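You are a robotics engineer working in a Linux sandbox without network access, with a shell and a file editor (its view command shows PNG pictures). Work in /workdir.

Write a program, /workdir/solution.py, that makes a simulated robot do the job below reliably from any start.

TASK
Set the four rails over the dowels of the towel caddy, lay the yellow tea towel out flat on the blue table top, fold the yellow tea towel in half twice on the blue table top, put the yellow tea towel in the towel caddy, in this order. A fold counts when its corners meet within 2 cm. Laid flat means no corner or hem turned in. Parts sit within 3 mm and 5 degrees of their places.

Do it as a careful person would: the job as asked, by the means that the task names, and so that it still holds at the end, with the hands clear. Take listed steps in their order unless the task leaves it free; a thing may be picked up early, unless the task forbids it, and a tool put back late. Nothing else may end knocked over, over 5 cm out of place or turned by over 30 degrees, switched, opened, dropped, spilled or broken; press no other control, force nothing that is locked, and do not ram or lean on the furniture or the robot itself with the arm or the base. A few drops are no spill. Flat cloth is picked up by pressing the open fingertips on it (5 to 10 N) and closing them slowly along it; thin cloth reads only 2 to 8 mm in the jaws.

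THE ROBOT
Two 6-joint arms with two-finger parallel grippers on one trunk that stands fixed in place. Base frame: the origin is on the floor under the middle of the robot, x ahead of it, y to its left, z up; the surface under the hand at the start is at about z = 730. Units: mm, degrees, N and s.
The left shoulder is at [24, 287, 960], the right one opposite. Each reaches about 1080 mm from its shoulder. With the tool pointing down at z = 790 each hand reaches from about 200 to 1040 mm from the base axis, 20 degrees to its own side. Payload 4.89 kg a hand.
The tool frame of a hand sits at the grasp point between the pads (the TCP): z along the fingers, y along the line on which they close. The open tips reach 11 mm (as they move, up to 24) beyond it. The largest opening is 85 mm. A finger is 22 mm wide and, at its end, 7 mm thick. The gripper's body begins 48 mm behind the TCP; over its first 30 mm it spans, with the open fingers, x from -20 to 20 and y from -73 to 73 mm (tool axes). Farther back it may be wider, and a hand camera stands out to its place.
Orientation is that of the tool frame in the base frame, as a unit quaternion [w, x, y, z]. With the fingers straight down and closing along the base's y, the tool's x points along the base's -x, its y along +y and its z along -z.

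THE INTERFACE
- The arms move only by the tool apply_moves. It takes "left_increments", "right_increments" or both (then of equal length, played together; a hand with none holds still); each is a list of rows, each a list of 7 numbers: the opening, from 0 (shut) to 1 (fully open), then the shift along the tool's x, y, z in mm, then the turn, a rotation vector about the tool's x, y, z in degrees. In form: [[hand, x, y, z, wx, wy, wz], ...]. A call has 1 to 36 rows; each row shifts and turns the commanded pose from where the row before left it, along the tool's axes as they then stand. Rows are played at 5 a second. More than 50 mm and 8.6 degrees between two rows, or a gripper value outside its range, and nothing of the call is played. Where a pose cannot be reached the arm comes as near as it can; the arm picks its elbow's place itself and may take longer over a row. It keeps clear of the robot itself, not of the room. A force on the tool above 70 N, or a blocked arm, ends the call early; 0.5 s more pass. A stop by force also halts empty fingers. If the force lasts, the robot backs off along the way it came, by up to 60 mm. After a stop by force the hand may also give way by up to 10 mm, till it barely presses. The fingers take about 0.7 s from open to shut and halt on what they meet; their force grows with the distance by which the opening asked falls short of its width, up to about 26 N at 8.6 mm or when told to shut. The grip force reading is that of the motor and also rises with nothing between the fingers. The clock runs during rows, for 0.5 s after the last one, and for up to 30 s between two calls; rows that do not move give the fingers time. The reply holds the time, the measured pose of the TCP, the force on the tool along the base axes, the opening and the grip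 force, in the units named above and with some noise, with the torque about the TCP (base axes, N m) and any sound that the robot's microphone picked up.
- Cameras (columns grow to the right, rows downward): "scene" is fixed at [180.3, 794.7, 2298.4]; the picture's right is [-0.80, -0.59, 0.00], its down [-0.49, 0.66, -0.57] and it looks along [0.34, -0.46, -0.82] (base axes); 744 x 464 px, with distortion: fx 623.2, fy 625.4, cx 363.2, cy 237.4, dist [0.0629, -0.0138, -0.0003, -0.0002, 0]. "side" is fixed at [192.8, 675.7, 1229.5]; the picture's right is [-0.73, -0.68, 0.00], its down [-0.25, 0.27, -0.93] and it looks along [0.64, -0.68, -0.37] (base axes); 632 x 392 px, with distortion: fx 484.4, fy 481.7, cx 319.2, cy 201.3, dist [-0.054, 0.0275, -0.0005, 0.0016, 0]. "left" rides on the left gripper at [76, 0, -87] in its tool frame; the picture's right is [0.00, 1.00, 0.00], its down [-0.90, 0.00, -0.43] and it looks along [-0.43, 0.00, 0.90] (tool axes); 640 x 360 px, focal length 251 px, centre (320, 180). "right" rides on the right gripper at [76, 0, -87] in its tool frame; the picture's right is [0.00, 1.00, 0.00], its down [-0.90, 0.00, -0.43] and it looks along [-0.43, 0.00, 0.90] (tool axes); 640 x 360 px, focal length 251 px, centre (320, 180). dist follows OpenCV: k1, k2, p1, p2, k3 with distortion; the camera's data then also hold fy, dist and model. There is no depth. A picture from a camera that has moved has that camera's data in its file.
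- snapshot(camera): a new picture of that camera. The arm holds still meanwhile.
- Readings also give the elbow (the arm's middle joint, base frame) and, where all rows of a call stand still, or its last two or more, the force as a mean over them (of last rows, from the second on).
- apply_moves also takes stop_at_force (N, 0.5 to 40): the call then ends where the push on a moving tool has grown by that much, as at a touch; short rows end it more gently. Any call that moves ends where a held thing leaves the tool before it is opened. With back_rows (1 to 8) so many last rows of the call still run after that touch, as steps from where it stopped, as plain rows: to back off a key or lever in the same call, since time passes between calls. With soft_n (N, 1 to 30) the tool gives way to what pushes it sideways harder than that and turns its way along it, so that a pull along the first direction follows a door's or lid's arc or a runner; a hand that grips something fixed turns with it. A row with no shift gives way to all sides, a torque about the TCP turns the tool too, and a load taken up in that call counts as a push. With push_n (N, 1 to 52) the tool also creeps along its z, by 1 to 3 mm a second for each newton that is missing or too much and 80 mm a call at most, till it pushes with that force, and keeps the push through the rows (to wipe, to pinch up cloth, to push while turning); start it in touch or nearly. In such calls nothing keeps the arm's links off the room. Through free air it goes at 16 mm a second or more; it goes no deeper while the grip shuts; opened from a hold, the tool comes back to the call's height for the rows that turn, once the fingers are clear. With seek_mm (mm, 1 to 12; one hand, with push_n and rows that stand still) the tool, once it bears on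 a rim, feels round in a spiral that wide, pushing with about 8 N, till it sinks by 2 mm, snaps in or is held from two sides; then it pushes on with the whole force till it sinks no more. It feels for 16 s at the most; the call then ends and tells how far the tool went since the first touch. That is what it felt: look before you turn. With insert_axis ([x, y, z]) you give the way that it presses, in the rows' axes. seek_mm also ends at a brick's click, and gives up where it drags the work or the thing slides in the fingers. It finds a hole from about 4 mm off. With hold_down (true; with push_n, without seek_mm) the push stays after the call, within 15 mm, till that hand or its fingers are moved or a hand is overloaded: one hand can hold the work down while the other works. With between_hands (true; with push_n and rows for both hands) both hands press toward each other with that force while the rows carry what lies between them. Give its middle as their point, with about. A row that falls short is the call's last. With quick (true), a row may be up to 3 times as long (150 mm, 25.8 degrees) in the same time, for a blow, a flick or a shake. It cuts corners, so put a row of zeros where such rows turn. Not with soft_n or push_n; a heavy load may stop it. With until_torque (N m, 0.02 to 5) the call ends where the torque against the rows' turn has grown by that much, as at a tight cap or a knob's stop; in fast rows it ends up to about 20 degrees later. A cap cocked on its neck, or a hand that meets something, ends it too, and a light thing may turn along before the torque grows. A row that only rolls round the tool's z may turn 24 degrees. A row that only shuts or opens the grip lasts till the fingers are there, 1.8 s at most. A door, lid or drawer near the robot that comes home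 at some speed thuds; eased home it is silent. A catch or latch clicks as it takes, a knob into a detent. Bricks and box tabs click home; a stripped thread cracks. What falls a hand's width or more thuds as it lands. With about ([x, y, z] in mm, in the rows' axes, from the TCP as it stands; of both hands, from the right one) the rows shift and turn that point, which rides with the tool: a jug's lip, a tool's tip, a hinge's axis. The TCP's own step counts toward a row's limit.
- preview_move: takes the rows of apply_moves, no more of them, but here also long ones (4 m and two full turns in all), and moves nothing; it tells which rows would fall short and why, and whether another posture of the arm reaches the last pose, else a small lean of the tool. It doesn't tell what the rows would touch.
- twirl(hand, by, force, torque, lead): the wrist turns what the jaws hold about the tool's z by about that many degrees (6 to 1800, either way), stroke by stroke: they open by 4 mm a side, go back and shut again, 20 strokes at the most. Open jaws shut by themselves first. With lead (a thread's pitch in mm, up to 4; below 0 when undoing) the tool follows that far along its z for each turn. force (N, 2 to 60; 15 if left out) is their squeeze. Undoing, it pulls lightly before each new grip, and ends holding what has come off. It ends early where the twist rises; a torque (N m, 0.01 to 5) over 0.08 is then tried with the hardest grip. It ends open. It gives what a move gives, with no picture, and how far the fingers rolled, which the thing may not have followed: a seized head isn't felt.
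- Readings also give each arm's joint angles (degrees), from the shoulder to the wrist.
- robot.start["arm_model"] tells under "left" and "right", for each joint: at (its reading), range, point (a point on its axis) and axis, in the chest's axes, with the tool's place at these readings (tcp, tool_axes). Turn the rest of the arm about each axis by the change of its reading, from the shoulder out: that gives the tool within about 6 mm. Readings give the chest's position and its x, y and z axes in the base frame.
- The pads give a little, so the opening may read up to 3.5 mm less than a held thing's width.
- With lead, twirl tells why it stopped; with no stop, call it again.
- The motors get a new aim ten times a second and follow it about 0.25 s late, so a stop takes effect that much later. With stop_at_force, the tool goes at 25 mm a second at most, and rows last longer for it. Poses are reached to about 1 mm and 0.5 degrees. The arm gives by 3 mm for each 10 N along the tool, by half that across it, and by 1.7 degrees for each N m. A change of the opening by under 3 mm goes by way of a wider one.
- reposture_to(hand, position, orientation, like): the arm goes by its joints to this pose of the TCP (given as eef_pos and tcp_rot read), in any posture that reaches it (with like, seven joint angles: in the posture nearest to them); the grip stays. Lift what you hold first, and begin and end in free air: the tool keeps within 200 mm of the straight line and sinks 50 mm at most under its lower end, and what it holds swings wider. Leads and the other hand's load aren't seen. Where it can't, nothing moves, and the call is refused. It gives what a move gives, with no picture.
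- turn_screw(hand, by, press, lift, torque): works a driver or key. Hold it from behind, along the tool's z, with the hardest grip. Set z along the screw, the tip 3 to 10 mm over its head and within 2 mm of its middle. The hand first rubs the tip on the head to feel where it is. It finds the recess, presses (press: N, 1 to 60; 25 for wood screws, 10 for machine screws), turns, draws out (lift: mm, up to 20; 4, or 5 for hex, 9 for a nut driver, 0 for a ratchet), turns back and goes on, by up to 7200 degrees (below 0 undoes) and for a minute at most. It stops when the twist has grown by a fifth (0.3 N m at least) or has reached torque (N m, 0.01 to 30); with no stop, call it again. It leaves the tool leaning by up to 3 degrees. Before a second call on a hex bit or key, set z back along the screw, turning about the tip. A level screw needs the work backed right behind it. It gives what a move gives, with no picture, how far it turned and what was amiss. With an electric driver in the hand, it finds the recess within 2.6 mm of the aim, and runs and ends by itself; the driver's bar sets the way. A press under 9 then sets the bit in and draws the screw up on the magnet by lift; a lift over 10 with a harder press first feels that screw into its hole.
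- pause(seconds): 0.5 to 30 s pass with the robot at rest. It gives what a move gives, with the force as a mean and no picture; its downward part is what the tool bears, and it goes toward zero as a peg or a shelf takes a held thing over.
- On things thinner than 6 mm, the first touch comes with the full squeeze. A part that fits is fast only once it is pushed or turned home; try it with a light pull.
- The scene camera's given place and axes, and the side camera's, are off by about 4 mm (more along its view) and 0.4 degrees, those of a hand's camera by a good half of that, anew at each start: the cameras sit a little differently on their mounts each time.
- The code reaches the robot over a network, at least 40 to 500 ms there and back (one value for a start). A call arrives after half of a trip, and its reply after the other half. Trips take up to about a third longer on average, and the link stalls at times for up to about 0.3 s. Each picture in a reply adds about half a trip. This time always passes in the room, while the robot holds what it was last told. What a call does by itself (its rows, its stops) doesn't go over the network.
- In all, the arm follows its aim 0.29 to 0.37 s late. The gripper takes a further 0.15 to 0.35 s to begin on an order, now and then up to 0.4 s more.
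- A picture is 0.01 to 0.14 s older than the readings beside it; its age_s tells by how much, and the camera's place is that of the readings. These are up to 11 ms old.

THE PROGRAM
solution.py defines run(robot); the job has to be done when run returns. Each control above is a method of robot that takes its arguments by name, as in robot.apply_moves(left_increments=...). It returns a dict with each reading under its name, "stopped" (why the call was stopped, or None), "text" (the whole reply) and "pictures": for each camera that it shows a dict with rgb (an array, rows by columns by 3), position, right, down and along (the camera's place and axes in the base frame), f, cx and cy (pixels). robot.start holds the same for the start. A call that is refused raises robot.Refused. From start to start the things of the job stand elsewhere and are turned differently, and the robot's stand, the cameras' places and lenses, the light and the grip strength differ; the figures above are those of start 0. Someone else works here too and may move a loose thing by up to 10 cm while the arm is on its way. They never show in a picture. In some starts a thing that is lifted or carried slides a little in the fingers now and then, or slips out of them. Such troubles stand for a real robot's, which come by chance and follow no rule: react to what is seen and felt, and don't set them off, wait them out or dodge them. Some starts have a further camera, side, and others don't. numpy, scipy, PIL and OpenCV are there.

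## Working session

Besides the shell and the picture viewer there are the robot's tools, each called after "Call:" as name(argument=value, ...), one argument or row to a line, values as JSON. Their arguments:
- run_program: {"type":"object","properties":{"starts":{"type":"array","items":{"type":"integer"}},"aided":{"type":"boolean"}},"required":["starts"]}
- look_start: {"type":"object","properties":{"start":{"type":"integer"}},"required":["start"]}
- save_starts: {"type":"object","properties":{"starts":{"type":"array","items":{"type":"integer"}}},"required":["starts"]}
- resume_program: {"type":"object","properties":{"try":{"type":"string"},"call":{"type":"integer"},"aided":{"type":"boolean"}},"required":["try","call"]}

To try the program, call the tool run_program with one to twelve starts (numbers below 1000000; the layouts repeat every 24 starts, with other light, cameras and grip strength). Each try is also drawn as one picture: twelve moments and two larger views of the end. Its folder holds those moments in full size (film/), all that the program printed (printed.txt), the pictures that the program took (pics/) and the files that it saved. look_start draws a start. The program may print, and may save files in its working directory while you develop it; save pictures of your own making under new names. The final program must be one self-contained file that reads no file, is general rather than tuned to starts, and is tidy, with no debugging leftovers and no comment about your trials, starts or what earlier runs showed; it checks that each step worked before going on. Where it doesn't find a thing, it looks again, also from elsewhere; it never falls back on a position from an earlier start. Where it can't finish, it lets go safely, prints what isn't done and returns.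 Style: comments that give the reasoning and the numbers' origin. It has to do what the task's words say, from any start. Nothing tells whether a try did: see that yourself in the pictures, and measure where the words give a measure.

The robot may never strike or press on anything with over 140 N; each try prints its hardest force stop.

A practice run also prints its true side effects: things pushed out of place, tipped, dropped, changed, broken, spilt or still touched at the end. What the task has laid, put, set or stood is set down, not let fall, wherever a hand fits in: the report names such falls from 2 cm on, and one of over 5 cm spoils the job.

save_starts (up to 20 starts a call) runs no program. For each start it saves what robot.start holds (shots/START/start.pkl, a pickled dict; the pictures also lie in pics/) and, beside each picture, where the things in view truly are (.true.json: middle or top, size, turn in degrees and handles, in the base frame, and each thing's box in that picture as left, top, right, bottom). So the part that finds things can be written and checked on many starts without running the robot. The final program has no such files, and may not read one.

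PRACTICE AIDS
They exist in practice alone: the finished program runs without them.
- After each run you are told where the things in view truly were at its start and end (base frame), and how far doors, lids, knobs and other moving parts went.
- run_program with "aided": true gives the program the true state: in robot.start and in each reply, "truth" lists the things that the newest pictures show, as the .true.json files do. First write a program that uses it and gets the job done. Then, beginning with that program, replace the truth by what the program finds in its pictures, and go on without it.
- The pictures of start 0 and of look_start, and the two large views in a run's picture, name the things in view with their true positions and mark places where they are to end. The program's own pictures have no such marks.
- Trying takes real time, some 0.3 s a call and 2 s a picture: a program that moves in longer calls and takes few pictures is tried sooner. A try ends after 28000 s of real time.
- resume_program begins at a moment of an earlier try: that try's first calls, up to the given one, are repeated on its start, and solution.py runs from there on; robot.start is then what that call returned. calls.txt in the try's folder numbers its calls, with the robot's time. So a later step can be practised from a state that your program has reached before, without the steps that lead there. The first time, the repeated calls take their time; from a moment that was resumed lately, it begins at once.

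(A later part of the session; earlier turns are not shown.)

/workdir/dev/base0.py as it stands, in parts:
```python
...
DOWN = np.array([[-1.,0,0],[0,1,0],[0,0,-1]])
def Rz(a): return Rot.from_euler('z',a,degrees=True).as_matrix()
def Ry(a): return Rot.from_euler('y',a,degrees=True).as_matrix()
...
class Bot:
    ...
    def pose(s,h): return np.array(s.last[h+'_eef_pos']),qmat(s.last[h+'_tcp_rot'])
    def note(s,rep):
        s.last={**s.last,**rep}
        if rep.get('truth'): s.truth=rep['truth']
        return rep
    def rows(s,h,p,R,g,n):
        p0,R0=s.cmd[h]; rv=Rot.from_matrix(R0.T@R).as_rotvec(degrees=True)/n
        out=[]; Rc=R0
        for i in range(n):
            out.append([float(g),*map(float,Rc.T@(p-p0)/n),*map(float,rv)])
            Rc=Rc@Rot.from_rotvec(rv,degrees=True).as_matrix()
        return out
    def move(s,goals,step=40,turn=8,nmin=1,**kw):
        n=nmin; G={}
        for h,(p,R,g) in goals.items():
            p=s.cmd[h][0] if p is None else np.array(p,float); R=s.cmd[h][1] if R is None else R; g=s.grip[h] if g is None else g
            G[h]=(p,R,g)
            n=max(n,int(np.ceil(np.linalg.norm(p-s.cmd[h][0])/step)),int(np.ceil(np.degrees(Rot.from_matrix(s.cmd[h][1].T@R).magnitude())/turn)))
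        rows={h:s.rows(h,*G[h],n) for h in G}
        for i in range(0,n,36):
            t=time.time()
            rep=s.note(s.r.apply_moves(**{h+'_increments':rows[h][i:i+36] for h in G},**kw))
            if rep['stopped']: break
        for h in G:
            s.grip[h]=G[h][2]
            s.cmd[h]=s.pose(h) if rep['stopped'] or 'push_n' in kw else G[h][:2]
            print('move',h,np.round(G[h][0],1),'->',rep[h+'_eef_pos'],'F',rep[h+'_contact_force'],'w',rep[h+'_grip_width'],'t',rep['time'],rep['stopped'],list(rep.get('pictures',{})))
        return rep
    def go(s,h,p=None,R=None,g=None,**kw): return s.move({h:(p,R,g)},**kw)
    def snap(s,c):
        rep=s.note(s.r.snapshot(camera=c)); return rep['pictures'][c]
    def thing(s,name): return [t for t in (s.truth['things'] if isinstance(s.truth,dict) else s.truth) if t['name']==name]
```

Call:
run_program(
  starts=[0,1,2],
  aided=true,
)

```text
start 0: the program ran to its end; ended at 55 s after 29 calls; force stops 1, the hardest at 83 N; side effects: tc towel on the floor; picture: runs/004_start0/film.png
truly, at the start (base frame, mm): caddy rail middle [716.0, -274.0, 750.0], turned -1.0 degrees; caddy rail middle [779.0, -322.0, 750.0], turned -6.0 degrees; caddy rail middle [769.0, -376.0, 750.0], turned -2.0 degrees; caddy rail middle [830.0, -499.0, 750.0], turned -11.0 degrees; yellow tea towel middle [858.0, 268.0, 754.0], its own corners [[905.0, 352.0, 733.0], [953.0, 243.0, 733.0], [889.0, 237.0, 793.0], [831.0, 342.0, 754.0]], 21% lying open; blue table top top [860.0, 10.0, 730.0], turned -90.0 degrees; towel caddy top [785.0, -125.0, 742.0], turned -90.0 degrees; towel caddy middle [785.0, -125.0, 743.0], turned -90.0 degrees
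truly, at the end (base frame, mm): caddy rail middle [716.0, -274.0, 750.0], turned -1.0 degrees; caddy rail middle [779.0, -322.0, 750.0], turned -6.0 degrees; caddy rail middle [769.0, -376.0, 750.0], turned -2.0 degrees; caddy rail middle [830.0, -499.0, 750.0], turned -11.0 degrees; yellow tea towel middle [535.0, 140.0, 8.0], its own corners [[593.0, 334.0, 6.0], [296.0, 208.0, 1.0], [330.0, 1.0, 12.0], [792.0, 40.0, 1.0]], 59% lying open; blue table top top [860.0, 10.0, 730.0], turned -90.0 degrees; towel caddy top [810.0, -76.0, 742.0], turned -87.0 degrees
.1, -0.2] w 2.0 t 22.4 None []
move left [ 450.   50. 1370.] -> [622.3, 146.7, 1319.0] F [0.1, -0.5, -0.4] w 2.0 t 23.8 None []
move left [ 450.   50. 1250.] -> [618.9, 145.8, 1196.9] F [-0.3, -0.1, 0.6] w 2.0 t 25.4 None []
move left [ 450.   50. 1370.] -> [621.7, 147.4, 1315.9] F [-0.6, 0.4, 0.6] w 2.0 t 26.7 None []
move left [ 450.   50. 1250.] -> [622.2, 146.0, 1201.6] F [0.5, 0.0, -0.8] w 2.0 t 28.0 None []
TOWEL [[588.0, 165.0, 969.0], [653.0, 144.0, 933.0], [700.0, 86.0, 953.0], [595.0, 209.0, 1127.0]] 0.11 [164, 77, 77, 238]
move right [593.   40.1 951. ] -> [712.4, -154.9, 752.1] F [-2.4, -10.1, 36.2] w 80.7 t 31.6 None []
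TOWEL [[586.0, 164.0, 969.0], [646.0, 147.0, 932.0], [696.0, 85.0, 952.0], [594.0, 209.0, 1127.0]] 0.11 [164, 73, 82, 237]
move right [650.  153.9 950. ] -> [723.5, -140.3, 752.2] F [-4.2, 3.6, 12.6] w 80.7 t 33.7 stopped in row 3 (right hand): the force on the tool passed its limit at 83 N (the readings are from after the stop); the commanded pose is now the measured one []
move right [ 723.5 -140.3  752.2] -> [721.1, -139.5, 763.9] F [-1.3, 4.9, 7.2] w 11.4 t 36.2 stopped in row 1 (right hand): the held thing left the tool; the commanded pose is now the measured one []
TOWEL [[586.0, 164.0, 969.0], [648.0, 144.0, 932.0], [697.0, 84.0, 952.0], [594.0, 209.0, 1127.0]] 0.11 [164, 75, 80, 238]
move left [ 450.   50. 1250.] -> [621.5, 146.1, 1201.3] F [-0.4, 0.0, 0.4] w 85.2 t 39.7 None []
move left [ 450.  350. 1250.] -> [621.9, 446.3, 1202.3] F [0.4, -1.0, 0.2] w 85.2 t 42.5 None []
move right [ 450.   50. 1250.] -> [455.8, 54.5, 1243.5] F [0.3, 1.6, 0.4] w 0.0 t 46.6 None []
move left [275.  353.1 850. ] -> [453.1, 447.7, 810.3] F [0.5, -0.9, 0.5] w 85.2 t 46.6 None []
TOWEL [[593.0, 334.0, 6.0], [296.0, 208.0, 1.0], [330.0, 1.0, 12.0], [792.0, 40.0, 1.0]] 0.59 [355, 323, 210, 464]
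move right [ 450.   50. 1250.] -> [455.0, 53.5, 1245.3] F [-0.5, 0.5, -0.3] w 0.0 t 49.4 None []
TOWEL [[593.0, 334.0, 6.0], [296.0, 208.0, 1.0], [330.0, 1.0, 12.0], [792.0, 40.0, 1.0]] 0.59 [355, 323, 210, 464]
move right [ 450.   50. 1250.] -> [454.9, 54.4, 1246.0] F [-0.4, 0.1, -0.1] w 0.0 t 52.0 None []
TOWEL [[593.0, 334.0, 6.0], [296.0, 208.0, 1.0], [330.0, 1.0, 12.0], [792.0, 40.0, 1.0]] 0.59 [355, 323, 210, 464]
move right [ 450.   50. 1250.] -> [455.0, 53.9, 1246.3] F [-0.1, 0.0, 0.2] w 0.0 t 54.6 None []
TOWEL [[593.0, 334.0, 6.0], [296.0, 208.0, 1.0], [330.0, 1.0, 12.0], [792.0, 40.0, 1.0]] 0.59 [355, 323, 210, 464]
real 97.68365740776062

start 1: the program ran to its end; ended at 53 s after 29 calls; force stops 2, the hardest at 103 N; side effects: none; picture: runs/004_start1/film.png
truly, at the start (base frame, mm): caddy rail middle [797.0, -193.0, 750.0], turned 0.0 degrees; caddy rail middle [757.0, -230.0, 750.0], turned -2.0 degrees; caddy rail middle [775.0, -413.0, 750.0], turned -39.0 degrees; caddy rail middle [794.0, -295.0, 750.0], turned -1.0 degrees; yellow tea towel middle [823.0, 409.0, 753.0], its own corners [[873.0, 494.0, 731.0], [917.0, 377.0, 732.0], [849.0, 350.0, 805.0], [769.0, 504.0, 731.0]], 23% lying open; blue table top top [860.0, 110.0, 730.0], turned -90.0 degrees; towel caddy top [785.0, -25.0, 742.0], turned -90.0 degrees; towel caddy middle [785.0, -25.0, 743.0], turned -90.0 degrees
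truly, at the end (base frame, mm): caddy rail middle [797.0, -193.0, 750.0], turned 0.0 degrees; caddy rail middle [757.0, -230.0, 750.0], turned -2.0 degrees; caddy rail middle [775.0, -413.0, 750.0], turned -39.0 degrees; caddy rail middle [794.0, -295.0, 750.0], turned -1.0 degrees; yellow tea towel middle [822.0, 408.0, 748.0], its own corners [[873.0, 495.0, 731.0], [917.0, 377.0, 732.0], [859.0, 347.0, 785.0], [766.0, 504.0, 735.0]], 24% lying open; blue table top top [860.0, 110.0, 730.0], turned -90.0 degrees; towel caddy top [817.0, 51.0, 742.0], turned -90.0 degrees
F [0.5, 0.1, -0.1] w 0.0 t 21.9 None []
move left [ 450.   50. 1250.] -> [582.3, 178.2, 1213.8] F [-0.2, 0.2, -0.9] w 0.0 t 23.2 None []
move left [ 450.   50. 1370.] -> [584.0, 179.1, 1331.9] F [-0.5, 1.1, -0.3] w 0.0 t 24.4 None []
move left [ 450.   50. 1250.] -> [581.6, 180.8, 1214.6] F [0.6, 0.1, -0.4] w 0.0 t 25.6 None []
TOWEL [[873.0, 495.0, 731.0], [917.0, 377.0, 732.0], [859.0, 347.0, 785.0], [766.0, 504.0, 735.0]] 0.24 [107, 126, 84, 189]
move right [813.  391.1 749. ] -> [591.9, -62.2, 744.0] F [-2.8, 2.7, 6.3] w 82.7 t 29.4 stopped in row 11 (right hand): the force on the tool passed its limit at 103 N (the readings are from after the stop); the commanded pose is now the measured one []
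TOWEL [[873.0, 495.0, 731.0], [917.0, 377.0, 732.0], [859.0, 347.0, 785.0], [766.0, 504.0, 735.0]] 0.24 [107, 126, 84, 189]
move right [877.  501.9 749. ] -> [641.8, 59.2, 750.7] F [-4.4, 2.5, 4.6] w 83.5 t 32.0 stopped in row 8 (right hand): the force on the tool passed its limit at 70 N (the readings are from after the stop); the commanded pose is now the measured one []
move right [641.8  59.2 750.7] -> [639.8, 59.9, 753.3] F [-9.4, 2.3, 9.5] w 0.0 t 35.1 None []
TOWEL [[873.0, 495.0, 731.0], [917.0, 377.0, 732.0], [859.0, 347.0, 785.0], [766.0, 504.0, 735.0]] 0.24 [107, 126, 84, 189]
move left [ 450.   50. 1250.] -> [580.5, 180.4, 1214.9] F [-0.5, -0.4, -0.9] w 85.1 t 37.9 None []
move left [ 450.  350. 1250.] -> [581.0, 480.3, 1215.0] F [0.6, -0.1, -0.4] w 85.1 t 41.2 None []
move right [ 450.   50. 1250.] -> [454.9, 41.8, 1250.4] F [0.7, -1.2, 0.5] w 0.0 t 45.6 None []
move left [275.  353.1 850. ] -> [411.2, 483.9, 825.1] F [-0.3, 0.3, 0.6] w 85.1 t 45.6 None []
TOWEL [[873.0, 495.0, 731.0], [917.0, 377.0, 732.0], [859.0, 347.0, 785.0], [766.0, 504.0, 735.0]] 0.24 [107, 126, 84, 189]
move right [ 450.   50. 1250.] -> [455.2, 42.4, 1250.2] F [0.4, 0.4, 0.0] w 0.0 t 47.8 None []
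TOWEL [[873.0, 495.0, 731.0], [917.0, 377.0, 732.0], [859.0, 347.0, 785.0], [766.0, 504.0, 735.0]] 0.24 [107, 126, 84, 189]
move right [ 450.   50. 1250.] -> [455.0, 42.9, 1249.7] F [0.2, 0.9, 0.2] w 0.0 t 50.0 None []
TOWEL [[873.0, 495.0, 731.0], [917.0, 377.0, 732.0], [859.0, 347.0, 785.0], [766.0, 504.0, 735.0]] 0.24 [107, 126, 84, 189]
move right [ 450.   50. 1250.] -> [454.3, 42.2, 1249.6] F [-0.3, -1.3, -0.7] w 0.0 t 52.2 None []
TOWEL [[873.0, 495.0, 731.0], [917.0, 377.0, 732.0], [859.0, 347.0, 785.0], [766.0, 504.0, 735.0]] 0.24 [107, 126, 84, 189]
real 55.17933535575867

start 2: the program ran to its end; ended at 45 s after 29 calls; force stops 1, the hardest at 72 N; side effects: tc towel on the floor; picture: runs/004_start2/film.png
truly, at the start (base frame, mm): caddy rail middle [828.0, -200.0, 750.0], turned -1.0 degrees; caddy rail middle [716.0, -438.0, 750.0], turned 167.0 degrees; caddy rail middle [762.0, -257.0, 750.0], turned -10.0 degrees; caddy rail middle [782.0, -336.0, 750.0], turned 168.0 degrees; yellow tea towel middle [746.0, 408.0, 753.0], its own corners [[792.0, 498.0, 731.0], [849.0, 373.0, 732.0], [791.0, 370.0, 792.0], [696.0, 488.0, 734.0]], 22% lying open; blue table top top [860.0, 110.0, 730.0], turned -90.0 degrees; towel caddy top [785.0, -25.0, 742.0], turned -90.0 degrees; towel caddy middle [785.0, -25.0, 743.0], turned -90.0 degrees
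truly, at the end (base frame, mm): caddy rail middle [828.0, -200.0, 750.0], turned -1.0 degrees; caddy rail middle [716.0, -438.0, 750.0], turned 167.0 degrees; caddy rail middle [762.0, -257.0, 750.0], turned -10.0 degrees; caddy rail middle [782.0, -336.0, 750.0], turned 168.0 degrees; yellow tea towel middle [361.0, 143.0, 19.0], its own corners [[531.0, 217.0, 4.0], [134.0, 101.0, 52.0], [241.0, -44.0, 34.0], [524.0, 127.0, 1.0]], 43% lying open; blue table top top [860.0, 110.0, 730.0], turned -90.0 degrees; towel caddy top [798.0, 48.0, 742.0], turned -90.0 degrees
 w 1.6 t 15.8 None []
move left [ 450.   50. 1250.] -> [552.1, 176.0, 1217.4] F [-0.2, -0.2, -1.6] w 1.6 t 16.9 None []
move left [ 450.   50. 1370.] -> [553.2, 176.5, 1335.0] F [-0.2, -0.3, -0.4] w 1.6 t 18.0 None []
move left [ 450.   50. 1250.] -> [554.5, 173.5, 1213.9] F [-0.3, 0.7, -0.5] w 1.6 t 19.1 None []
move left [ 450.   50. 1370.] -> [553.1, 175.8, 1334.5] F [-0.4, -0.5, 0.2] w 1.6 t 20.2 None []
move left [ 450.   50. 1250.] -> [554.7, 176.5, 1214.3] F [0.1, -0.2, -1.3] w 1.6 t 21.2 None []
TOWEL [[525.0, 196.0, 969.0], [602.0, 185.0, 949.0], [627.0, 247.0, 1060.0], [502.0, 211.0, 1071.0]] 0.11 [106, 80, 130, 131]
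move right [542.   81.1 967. ] -> [729.5, -47.4, 775.5] F [0.2, -0.2, 0.2] w 85.1 t 24.3 None []
TOWEL [[534.0, 190.0, 967.0], [599.0, 184.0, 949.0], [624.0, 247.0, 1058.0], [515.0, 211.0, 1070.0]] 0.11 [107, 68, 128, 115]
move right [603.  190.9 967. ] -> [773.9, -3.1, 760.2] F [-1.3, 1.4, 2.1] w 85.7 t 26.4 stopped in row 6 (right hand): the force on the tool passed its limit at 72 N (the readings are from after the stop); the commanded pose is now the measured one []
move right [773.9  -3.1 760.2] -> [774.2, -3.4, 765.1] F [-2.7, 0.1, 11.6] w 0.1 t 29.5 None []
TOWEL [[534.0, 189.0, 967.0], [599.0, 183.0, 949.0], [625.0, 246.0, 1058.0], [517.0, 210.0, 1071.0]] 0.11 [107, 68, 129, 115]
move left [ 450.   50. 1250.] -> [553.7, 176.5, 1213.5] F [1.2, 0.4, 0.6] w 85.1 t 32.4 None []
move left [ 450.  350. 1250.] -> [553.1, 476.8, 1212.0] F [-0.2, 0.2, 0.6] w 85.1 t 35.0 None []
move right [ 450.   50. 1250.] -> [448.6, 35.8, 1248.6] F [-0.9, 0.3, -0.1] w 0.1 t 38.8 None []
move left [275.  353.1 850. ] -> [382.5, 480.7, 822.7] F [0.3, 1.1, -0.1] w 85.1 t 38.8 None []
TOWEL [[531.0, 217.0, 4.0], [134.0, 101.0, 52.0], [241.0, -44.0, 34.0], [524.0, 127.0, 1.0]] 0.43 [90, 416, 181, 332]
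move right [ 450.   50. 1250.] -> [449.2, 36.7, 1249.0] F [0.1, 0.0, -0.1] w 0.1 t 40.9 None []
TOWEL [[531.0, 217.0, 4.0], [134.0, 101.0, 52.0], [241.0, -44.0, 34.0], [524.0, 127.0, 1.0]] 0.43 [90, 416, 181, 332]
move right [ 450.   50. 1250.] -> [447.5, 36.3, 1249.6] F [0.5, 0.1, 0.7] w 0.1 t 43.0 None []
TOWEL [[531.0, 217.0, 4.0], [134.0, 101.0, 52.0], [241.0, -44.0, 34.0], [524.0, 127.0, 1.0]] 0.43 [90, 416, 181, 332]
move right [ 450.   50. 1250.] -> [448.6, 36.8, 1248.9] F [0.9, 0.8, -0.6] w 0.1 t 45.1 None []
TOWEL [[531.0, 217.0, 4.0], [134.0, 101.0, 52.0], [241.0, -44.0, 34.0], [524.0, 127.0, 1.0]] 0.43 [90, 416, 181, 332]
real 92.34587812423706
```

```bash
cd /workdir; ls runs; grep -h -E "TOWEL|real" runs/00[4-9]*/printed.txt
```

```text
003_start0
004_start0
004_start1
004_start2
TOWEL [[585.0, 156.0, 965.0], [648.0, 145.0, 929.0], [695.0, 77.0, 950.0], [594.0, 203.0, 1121.0]] 0.11 [163, 73, 85, 235]
TOWEL [[588.0, 165.0, 969.0], [653.0, 144.0, 933.0], [700.0, 86.0, 953.0], [595.0, 209.0, 1127.0]] 0.11 [164, 77, 77, 238]
TOWEL [[586.0, 164.0, 969.0], [646.0, 147.0, 932.0], [696.0, 85.0, 952.0], [594.0, 209.0, 1127.0]] 0.11 [164, 73, 82, 237]
TOWEL [[586.0, 164.0, 969.0], [648.0, 144.0, 932.0], [697.0, 84.0, 952.0], [594.0, 209.0, 1127.0]] 0.11 [164, 75, 80, 238]
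TOWEL [[593.0, 334.0, 6.0], [296.0, 208.0, 1.0], [330.0, 1.0, 12.0], [792.0, 40.0, 1.0]] 0.59 [355, 323, 210, 464]
TOWEL [[593.0, 334.0, 6.0], [296.0, 208.0, 1.0], [330.0, 1.0, 12.0], [792.0, 40.0, 1.0]] 0.59 [355, 323, 210, 464]
TOWEL [[593.0, 334.0, 6.0], [296.0, 208.0, 1.0], [330.0, 1.0, 12.0], [792.0, 40.0, 1.0]] 0.59 [355, 323, 210, 464]
TOWEL [[593.0, 334.0, 6.0], [296.0, 208.0, 1.0], [330.0, 1.0, 12.0], [792.0, 40.0, 1.0]] 0.59 [355, 323, 210, 464]
real 97.68365740776062
TOWEL [[873.0, 495.0, 731.0], [917.0, 377.0, 732.0], [859.0, 347.0, 785.0], [766.0, 504.0, 735.0]] 0.24 [107, 126, 84, 189]
TOWEL [[873.0, 495.0, 731.0], [917.0, 377.0, 732.0], [859.0, 347.0, 785.0], [766.0, 504.0, 735.0]] 0.24 [107, 126, 84, 189]
TOWEL [[873.0, 495.0, 731.0], [917.0, 377.0, 732.0], [859.0, 347.0, 785.0], [766.0, 504.0, 735.0]] 0.24 [107, 126, 84, 189]
TOWEL [[873.0, 495.0, 731.0], [917.0, 377.0, 732.0], [859.0, 347.0, 785.0], [766.0, 504.0, 735.0]] 0.24 [107, 126, 84, 189]
TOWEL [[873.0, 495.0, 731.0], [917.0, 377.0, 732.0], [859.0, 347.0, 785.0], [766.0, 504.0, 735.0]] 0.24 [107, 126, 84, 189]
TOWEL [[873.0, 495.0, 731.0], [917.0, 377.0, 732.0], [859.0, 347.0, 785.0], [766.0, 504.0, 735.0]] 0.24 [107, 126, 84, 189]
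TOWEL [[873.0, 495.0, 731.0], [917.0, 377.0, 732.0], [859.0, 347.0, 785.0], [766.0, 504.0, 735.0]] 0.24 [107, 126, 84, 189]
TOWEL [[873.0, 495.0, 731.0], [917.0, 377.0, 732.0], [859.0, 347.0, 785.0], [766.0, 504.0, 735.0]] 0.24 [107, 126, 84, 189]
real 55.17933535575867
TOWEL [[540.0, 195.0, 966.0], [605.0, 201.0, 949.0], [629.0, 253.0, 1062.0], [520.0, 211.0, 1071.0]] 0.11 [108, 67, 127, 117]
TOWEL [[525.0, 196.0, 969.0], [602.0, 185.0, 949.0], [627.0, 247.0, 1060.0], [502.0, 211.0, 1071.0]] 0.11 [106, 80, 130, 131]
TOWEL [[534.0, 190.0, 967.0], [599.0, 184.0, 949.0], [624.0, 247.0, 1058.0], [515.0, 211.0, 1070.0]] 0.11 [107, 68, 128, 115]
TOWEL [[534.0, 189.0, 967.0], [599.0, 183.0, 949.0], [625.0, 246.0, 1058.0], [517.0, 210.0, 1071.0]] 0.11 [107, 68, 129, 115]
TOWEL [[531.0, 217.0, 4.0], [134.0, 101.0, 52.0], [241.0, -44.0, 34.0], [524.0, 127.0, 1.0]] 0.43 [90, 416, 181, 332]
TOWEL [[531.0, 217.0, 4.0], [134.0, 101.0, 52.0], [241.0, -44.0, 34.0], [524.0, 127.0, 1.0]] 0.43 [90, 416, 181, 332]
TOWEL [[531.0, 217.0, 4.0], [134.0, 101.0, 52.0], [241.0, -44.0, 34.0], [524.0, 127.0, 1.0]] 0.43 [90, 416, 181, 332]
TOWEL [[531.0, 217.0, 4.0], [134.0, 101.0, 52.0], [241.0, -44.0, 34.0], [524.0, 127.0, 1.0]] 0.43 [90, 416, 181, 332]
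real 92.34587812423706
```

```bash
cd /workdir; for s in 0 1 2; do head -7 runs/004_start$s/printed.txt | cut -c1-420; done
```

```text
move left [858. 268. 837.] -> [858.6, 268.3, 835.9] F [-0.6, 0.3, 0.1] w 29.7 t 2.9 None []
move left [858. 268. 770.] -> [858.5, 267.3, 769.2] F [1.7, 0.1, 0.1] w 29.9 t 6.6 None []
move left [858. 268. 770.] -> [858.4, 267.3, 769.5] F [-0.3, 1.1, 0.2] w 3.8 t 13.3 None []
move left [ 858.  268. 1150.] -> [855.6, 267.2, 1143.4] F [0.4, -1.3, -0.8] w 2.0 t 16.4 None []
move left [ 450.   50. 1250.] -> [623.8, 143.7, 1198.2] F [0.4, 0.4, -0.7] w 2.0 t 19.1 None []
move right [ 300.  -209.8  920. ] -> [420.3, -244.8, 969.6] F [-0.4, 0.5, -0.5] w 85.1 t 19.1 None []
TOWEL [[585.0, 156.0, 965.0], [648.0, 145.0, 929.0], [695.0, 77.0, 950.0], [594.0, 203.0, 1121.0]] 0.11 [163, 73, 85, 235]
move left [823. 409. 847.] -> [821.7, 409.2, 846.5] F [-0.1, 0.2, 1.0] w 29.7 t 2.2 None []
move left [823. 409. 770.] -> [819.7, 409.3, 769.7] F [0.5, -0.2, 0.7] w 29.7 t 6.1 None []
move left [823. 409. 770.] -> [819.7, 409.4, 769.2] F [-0.5, -0.1, 0.6] w 0.0 t 12.5 None []
move left [ 823.  409. 1150.] -> [821.2, 411.0, 1150.6] F [0.1, 0.1, 0.1] w 0.0 t 15.4 None []
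move left [ 450.   50. 1250.] -> [582.4, 178.4, 1213.3] F [0.3, 0.6, 0.2] w 0.0 t 18.0 None []
move right [ 300.  -209.8  920. ] -> [402.7, -178.8, 989.0] F [0.5, 0.1, 0.0] w 85.1 t 18.0 None []
TOWEL [[873.0, 495.0, 731.0], [917.0, 377.0, 732.0], [859.0, 347.0, 785.0], [766.0, 504.0, 735.0]] 0.24 [107, 126, 84, 189]
move left [746. 408. 843.] -> [746.3, 408.7, 842.3] F [0.3, 0.2, -0.2] w 29.2 t 2.6 None []
move left [746. 408. 770.] -> [745.9, 407.0, 770.6] F [-0.9, 0.5, 1.0] w 29.2 t 6.4 None []
move left [746. 408. 770.] -> [745.7, 407.0, 770.8] F [0.1, 0.0, -0.2] w 2.0 t 9.0 None []
move left [ 746.  408. 1150.] -> [745.9, 410.1, 1147.8] F [0.3, 0.7, -0.7] w 2.0 t 11.8 None []
move left [ 450.   50. 1250.] -> [555.2, 177.8, 1212.5] F [0.1, -0.7, 0.1] w 2.0 t 14.4 None []
move right [ 300.  -209.8  920. ] -> [447.5, -229.3, 956.8] F [-0.3, 1.1, -0.7] w 85.1 t 14.4 None []
TOWEL [[540.0, 195.0, 966.0], [605.0, 201.0, 949.0], [629.0, 253.0, 1062.0], [520.0, 211.0, 1071.0]] 0.11 [108, 67, 127, 117]
```

```bash
cd /workdir; python3 - <<'E'
s=open('dev/base0.py').read()
s=s.replace("""            if rep['stopped']: break
""","""            extra=[l for l in rep['text'].split('\\n') if not l.startswith(('time','left_','right_','chest','left joints','right joints'))]
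            if extra: print('   TEXT',extra)
            if rep['stopped']: break
        short=not rep['stopped'] and 'push_n' not in kw and any(np.linalg.norm(s.pose(h)[0]-G[h][0])>15 for h in G)
        if short: print('SHORT',rep['text']); raise RuntimeError('short')
""")
s=s.replace("""rep['stopped'],list(rep.get('pictures',{})))""","""(rep['stopped'] or '')[:70])""")
open('dev/base0.py','w').write(s)
E
cat > dev/ex3.py <<'E'
def run(robot):
    b=Bot(robot)
    H=np.array([450,50,1250.])
    RR=Rz(60)@Ry(-90)@DOWN; a=RR[:,2]
    b.go('left',H,DOWN,0)
    print(robot.preview_move(right_increments=b.rows('right',H-a*300+[0,0,-330],RR,1,16)))
    try: b.go('right',H-a*300+[0,0,-330],RR,1)
    except RuntimeError: pass
    b.snap('scene')
E
cat dev/base0.py dev/ex3.py > solution.py
```

```text
(no output)
```

Call:
run_program(
  starts=[0],
)

```text
start 0: the program ran to its end; ended at 6 s after 4 calls; force stops 0; side effects: none; picture: runs/005_start0/film.png
truly, at the start (base frame, mm): caddy rail middle [716.0, -274.0, 750.0], turned -1.0 degrees; caddy rail middle [779.0, -322.0, 750.0], turned -6.0 degrees; caddy rail middle [769.0, -376.0, 750.0], turned -2.0 degrees; caddy rail middle [830.0, -499.0, 750.0], turned -11.0 degrees; yellow tea towel middle [858.0, 268.0, 754.0], its own corners [[905.0, 352.0, 733.0], [953.0, 243.0, 733.0], [889.0, 237.0, 793.0], [831.0, 342.0, 754.0]], 21% lying open; blue table top top [860.0, 10.0, 730.0], turned -90.0 degrees; towel caddy top [785.0, -125.0, 742.0], turned -90.0 degrees; towel caddy middle [785.0, -125.0, 743.0], turned -90.0 degrees
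truly, at the end (base frame, mm): caddy rail middle [716.0, -274.0, 750.0], turned -1.0 degrees; caddy rail middle [779.0, -322.0, 750.0], turned -6.0 degrees; caddy rail middle [769.0, -376.0, 750.0], turned -2.0 degrees; caddy rail middle [830.0, -499.0, 750.0], turned -11.0 degrees; yellow tea towel middle [858.0, 268.0, 754.0], its own corners [[905.0, 352.0, 733.0], [953.0, 243.0, 733.0], [889.0, 237.0, 793.0], [831.0, 342.0, 754.0]], 21% lying open; blue table top top [860.0, 10.0, 730.0], turned -90.0 degrees; towel caddy top [785.0, -125.0, 742.0], turned -90.0 degrees
move left [ 450.   50. 1250.] -> [451.2, 50.6, 1250.6] F [-0.8, 0.2, 0.0] w 0.1 t 2.3 
{'stopped': None, 'text': "right hand would fall short: row 9, 10, 11, 12, 13, 14, 15, 16 (row 9: the arm would meet the robot's body; short by 5.0 mm and 2.0 degrees; no clear posture reaches the last pose from here; it does with the tool turned by [18.0, -11.0, 21.0] degrees about the base axes)", 'right hand would fall short': "row 9, 10, 11, 12, 13, 14, 15, 16 (row 9: the arm would meet the robot's body; short by 5.0 mm and 2.0 degrees; no clear posture reaches the last pose from here; it does with the tool turned by [18.0, -11.0, 21.0] degrees about the base axes)", 'pictures': {}}
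   TEXT ["right hand out of reach, approached as far as the arm can: row 8 (row 8: the arm would meet the robot's body; short by 7.0 mm and 2.0 degrees)"]
SHORT time: 5.4
left_eef_pos: [450.7, 50.1, 1250.2]
left_tcp_rot: [-0.001, 0.0, 1.0, 0.001]
left_contact_force: [-0.7, -0.8, 0.7]
left_torque: [-0.01, 0.0, 0.01]
left_grip_width: 0.1
left_grip_force: 22.0
left_joint angles: [29.0, 6.2, 0.0, 67.5, 73.5, 90.0, 29.0]
left_elbow: [95.2, 394.2, 1385.2]
right_eef_pos: [420.9, -245.8, 971.9]
right_tcp_rot: [0.372, -0.213, 0.878, 0.215]
right_contact_force: [-0.3, 0.4, -0.3]
right_torque: [0.04, -0.02, -0.01]
right_grip_width: 85.1
right_grip_force: 0.1
right_joint angles: [-24.5, -29.5, 0.0, 158.5, 153.6, 44.0, -41.2]
right_elbow: [-124.4, -328.6, 1331.1]
right hand out of reach, approached as far as the arm can: row 8 (row 8: the arm would meet the robot's body; short by 7.0 mm and 2.0 degrees)
right joints allow a turn about the tool's z of: [210.0, -130.0]
chest position: [-0.1, -0.1, 960.1]
chest axes: [[1.0, -0.0001, 0.0], [0.0001, 1.0, 0.0], [0.0, 0.0, 1.0]]
```

```bash
cd /workdir; cat >> dev/base0.py <<'E'

BASE={'left':np.array([60.,420,960]),'right':np.array([60.,-420,960])}
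def stretch(h,p,R):
    a=R[:,2]; w=np.asarray(p)-242*a-BASE[h]; s=1 if h=='right' else -1
    r=np.hypot(w[0],w[1]); th=np.arctan2(w[1],w[0])-s*np.arcsin(134/r)
    n=np.array([-np.sin(th),np.cos(th),0]); e=np.cross(a,n); e/=np.linalg.norm(e)
    return np.linalg.norm(w-s*134*n-100*e)
def lean(h,p,R,tmin=0,lim=790):
    d=np.asarray(p)-BASE[h]; ax=np.array([d[1],-d[0],0])/np.hypot(d[0],d[1])
    best=None
    for t in range(tmin,95,3):
        Rt=Rot.from_rotvec(ax*t,degrees=True).as_matrix()@R; k=stretch(h,p,Rt)
        if k<lim: return Rt
        if best is None or k<best[0]: best=(k,Rt)
    print('LEAN',h,p,best[0]); return best[1]
def pinch(b,h,p,R,w=45,force=7,rows=6):
    g=w/85
    b.go(h,[p[0],p[1],830],R,g)
    b.go(h,[p[0],p[1],765],R,g)
    b.go(h,[p[0],p[1],735],R,g,stop_at_force=4,step=6)
    r=b.note(b.r.apply_moves(**{h+'_increments':[[g,0,0,0,0,0,0]]*2+[[g*(1-(i+1)/rows),0,0,0,0,0,0] for i in range(rows)]+[[0]*7]},push_n=force))
    print('pinch',r[h+'_eef_pos'],r[h+'_contact_force'],r[h+'_grip_width'],r['time'],r['stopped'])
    b.grip[h]=0; b.cmd[h]=b.pose(h)
    b.go(h,b.cmd[h][0]+[0,0,40],R)
def tw(b,c='scene'):
    b.snap(c); t=b.thing('yellow tea towel')
    if not t: b.snap('scene'); t=b.thing('yellow tea towel')
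    t=t[0]; C=np.array(t['own_corners']); print('TOWEL',t['own_corners'],t['lies_open'],t['top_z'],[round(np.linalg.norm(C[i]-C[i-1])) for i in range(4)]); return t,C
def heading(v): return np.degrees(np.arctan2(v[1],v[0]))
def wrap(a,m=180): return (a+m/2)%m-m/2
E
cat > dev/ex4.py <<'E'
def run(robot):
    b=Bot(robot); T0=time.time()
    y0=b.thing('towel caddy')[0]['top'][1]+124
    t=b.thing('yellow tea towel')[0]; c=np.array(t['centre'])
    def L(p,R=DOWN,**k): return b.go('left',p,lean('left',p,R),**k)
    def over(): L([680,y0+320,1250],g=1); return tw(b,'left')
    b.go('right',[560,y0-330,1000],DOWN)
    pinch(b,'left',c,DOWN,w=40)
    L([c[0],c[1],1100]); L([760,y0+80,1330]); tw(b,'side')
    L([760,y0+560,800]); L([760,y0+620,765]); b.go('left',g=0.6); b.go('left',b.cmd['left'][0]+[0,0,100])
    t,C=over(); i=np.argmax(np.linalg.norm(C[:,:2]-[760,y0+620],axis=1)); A=C[i]
    d=np.array(t['centre'])-A; d[2]=0; d/=np.linalg.norm(d)
    R=Rz(wrap(heading(d)+90))@DOWN
    L([A[0],A[1],950],R)
    pinch(b,'left',A+d*22,R)
    L([760,y0+250,1100]); L([700,y0+80,1390]); tw(b,'side')
    L([720,y0+400,1100])
    b.go('right',[600,y0+60,950],DOWN); t,C=tw(b,'right'); j=(i+2)%4; P=C[j]
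    d=np.array([0,1.,0]); R=Rz(0)@DOWN
    pinch(b,'right',P+d*22,R)
    def B(pl,pr,Rl=DOWN,Rr=DOWN,**k): return b.move({'left':(pl,lean('left',pl,Rl),None),'right':(pr,lean('right',pr,Rr),None)},**k)
    B([800,y0+400,1100],[760,y0-20,1050])
    B([860,y0+480,1100],[860,y0-80,1100]); tw(b,'side')
    B([860,y0+480,1030],[860,y0-80,1030])
    B([620,y0+480,765],[620,y0-70,840]); b.go('left',g=0.6); b.go('left',b.cmd['left'][0]+[0,0,100])
    t,C=over()
    k={0:1,1:0,2:3,3:2}[j]; P=C[k]
    d=np.array(t['centre'])-P; d[2]=0; d/=np.linalg.norm(d)
    R=Rz(wrap(heading(d)+90))@DOWN
    L([P[0],P[1],950],R)
    pinch(b,'left',P+d*22,R)
    B([800,y0+420,1150],[780,y0+20,1150])
    B([900,y0+490,1150],[900,y0+40,1150]); tw(b,'side')
    B([900,y0+490,1090],[900,y0+40,1090])
    B([600,y0+490,765],[600,y0+40,765]); tw(b,'side')
    b.move({h:(None,None,0.6) for h in BASE}); b.move({h:(b.cmd[h][0]+[0,0,100],None,None) for h in BASE})
    b.go('right',[560,y0-330,1000],DOWN)
    over()
    print('real',time.time()-T0)
E
cat dev/base0.py dev/ex4.py > solution.py
```

```text
(no output)
```

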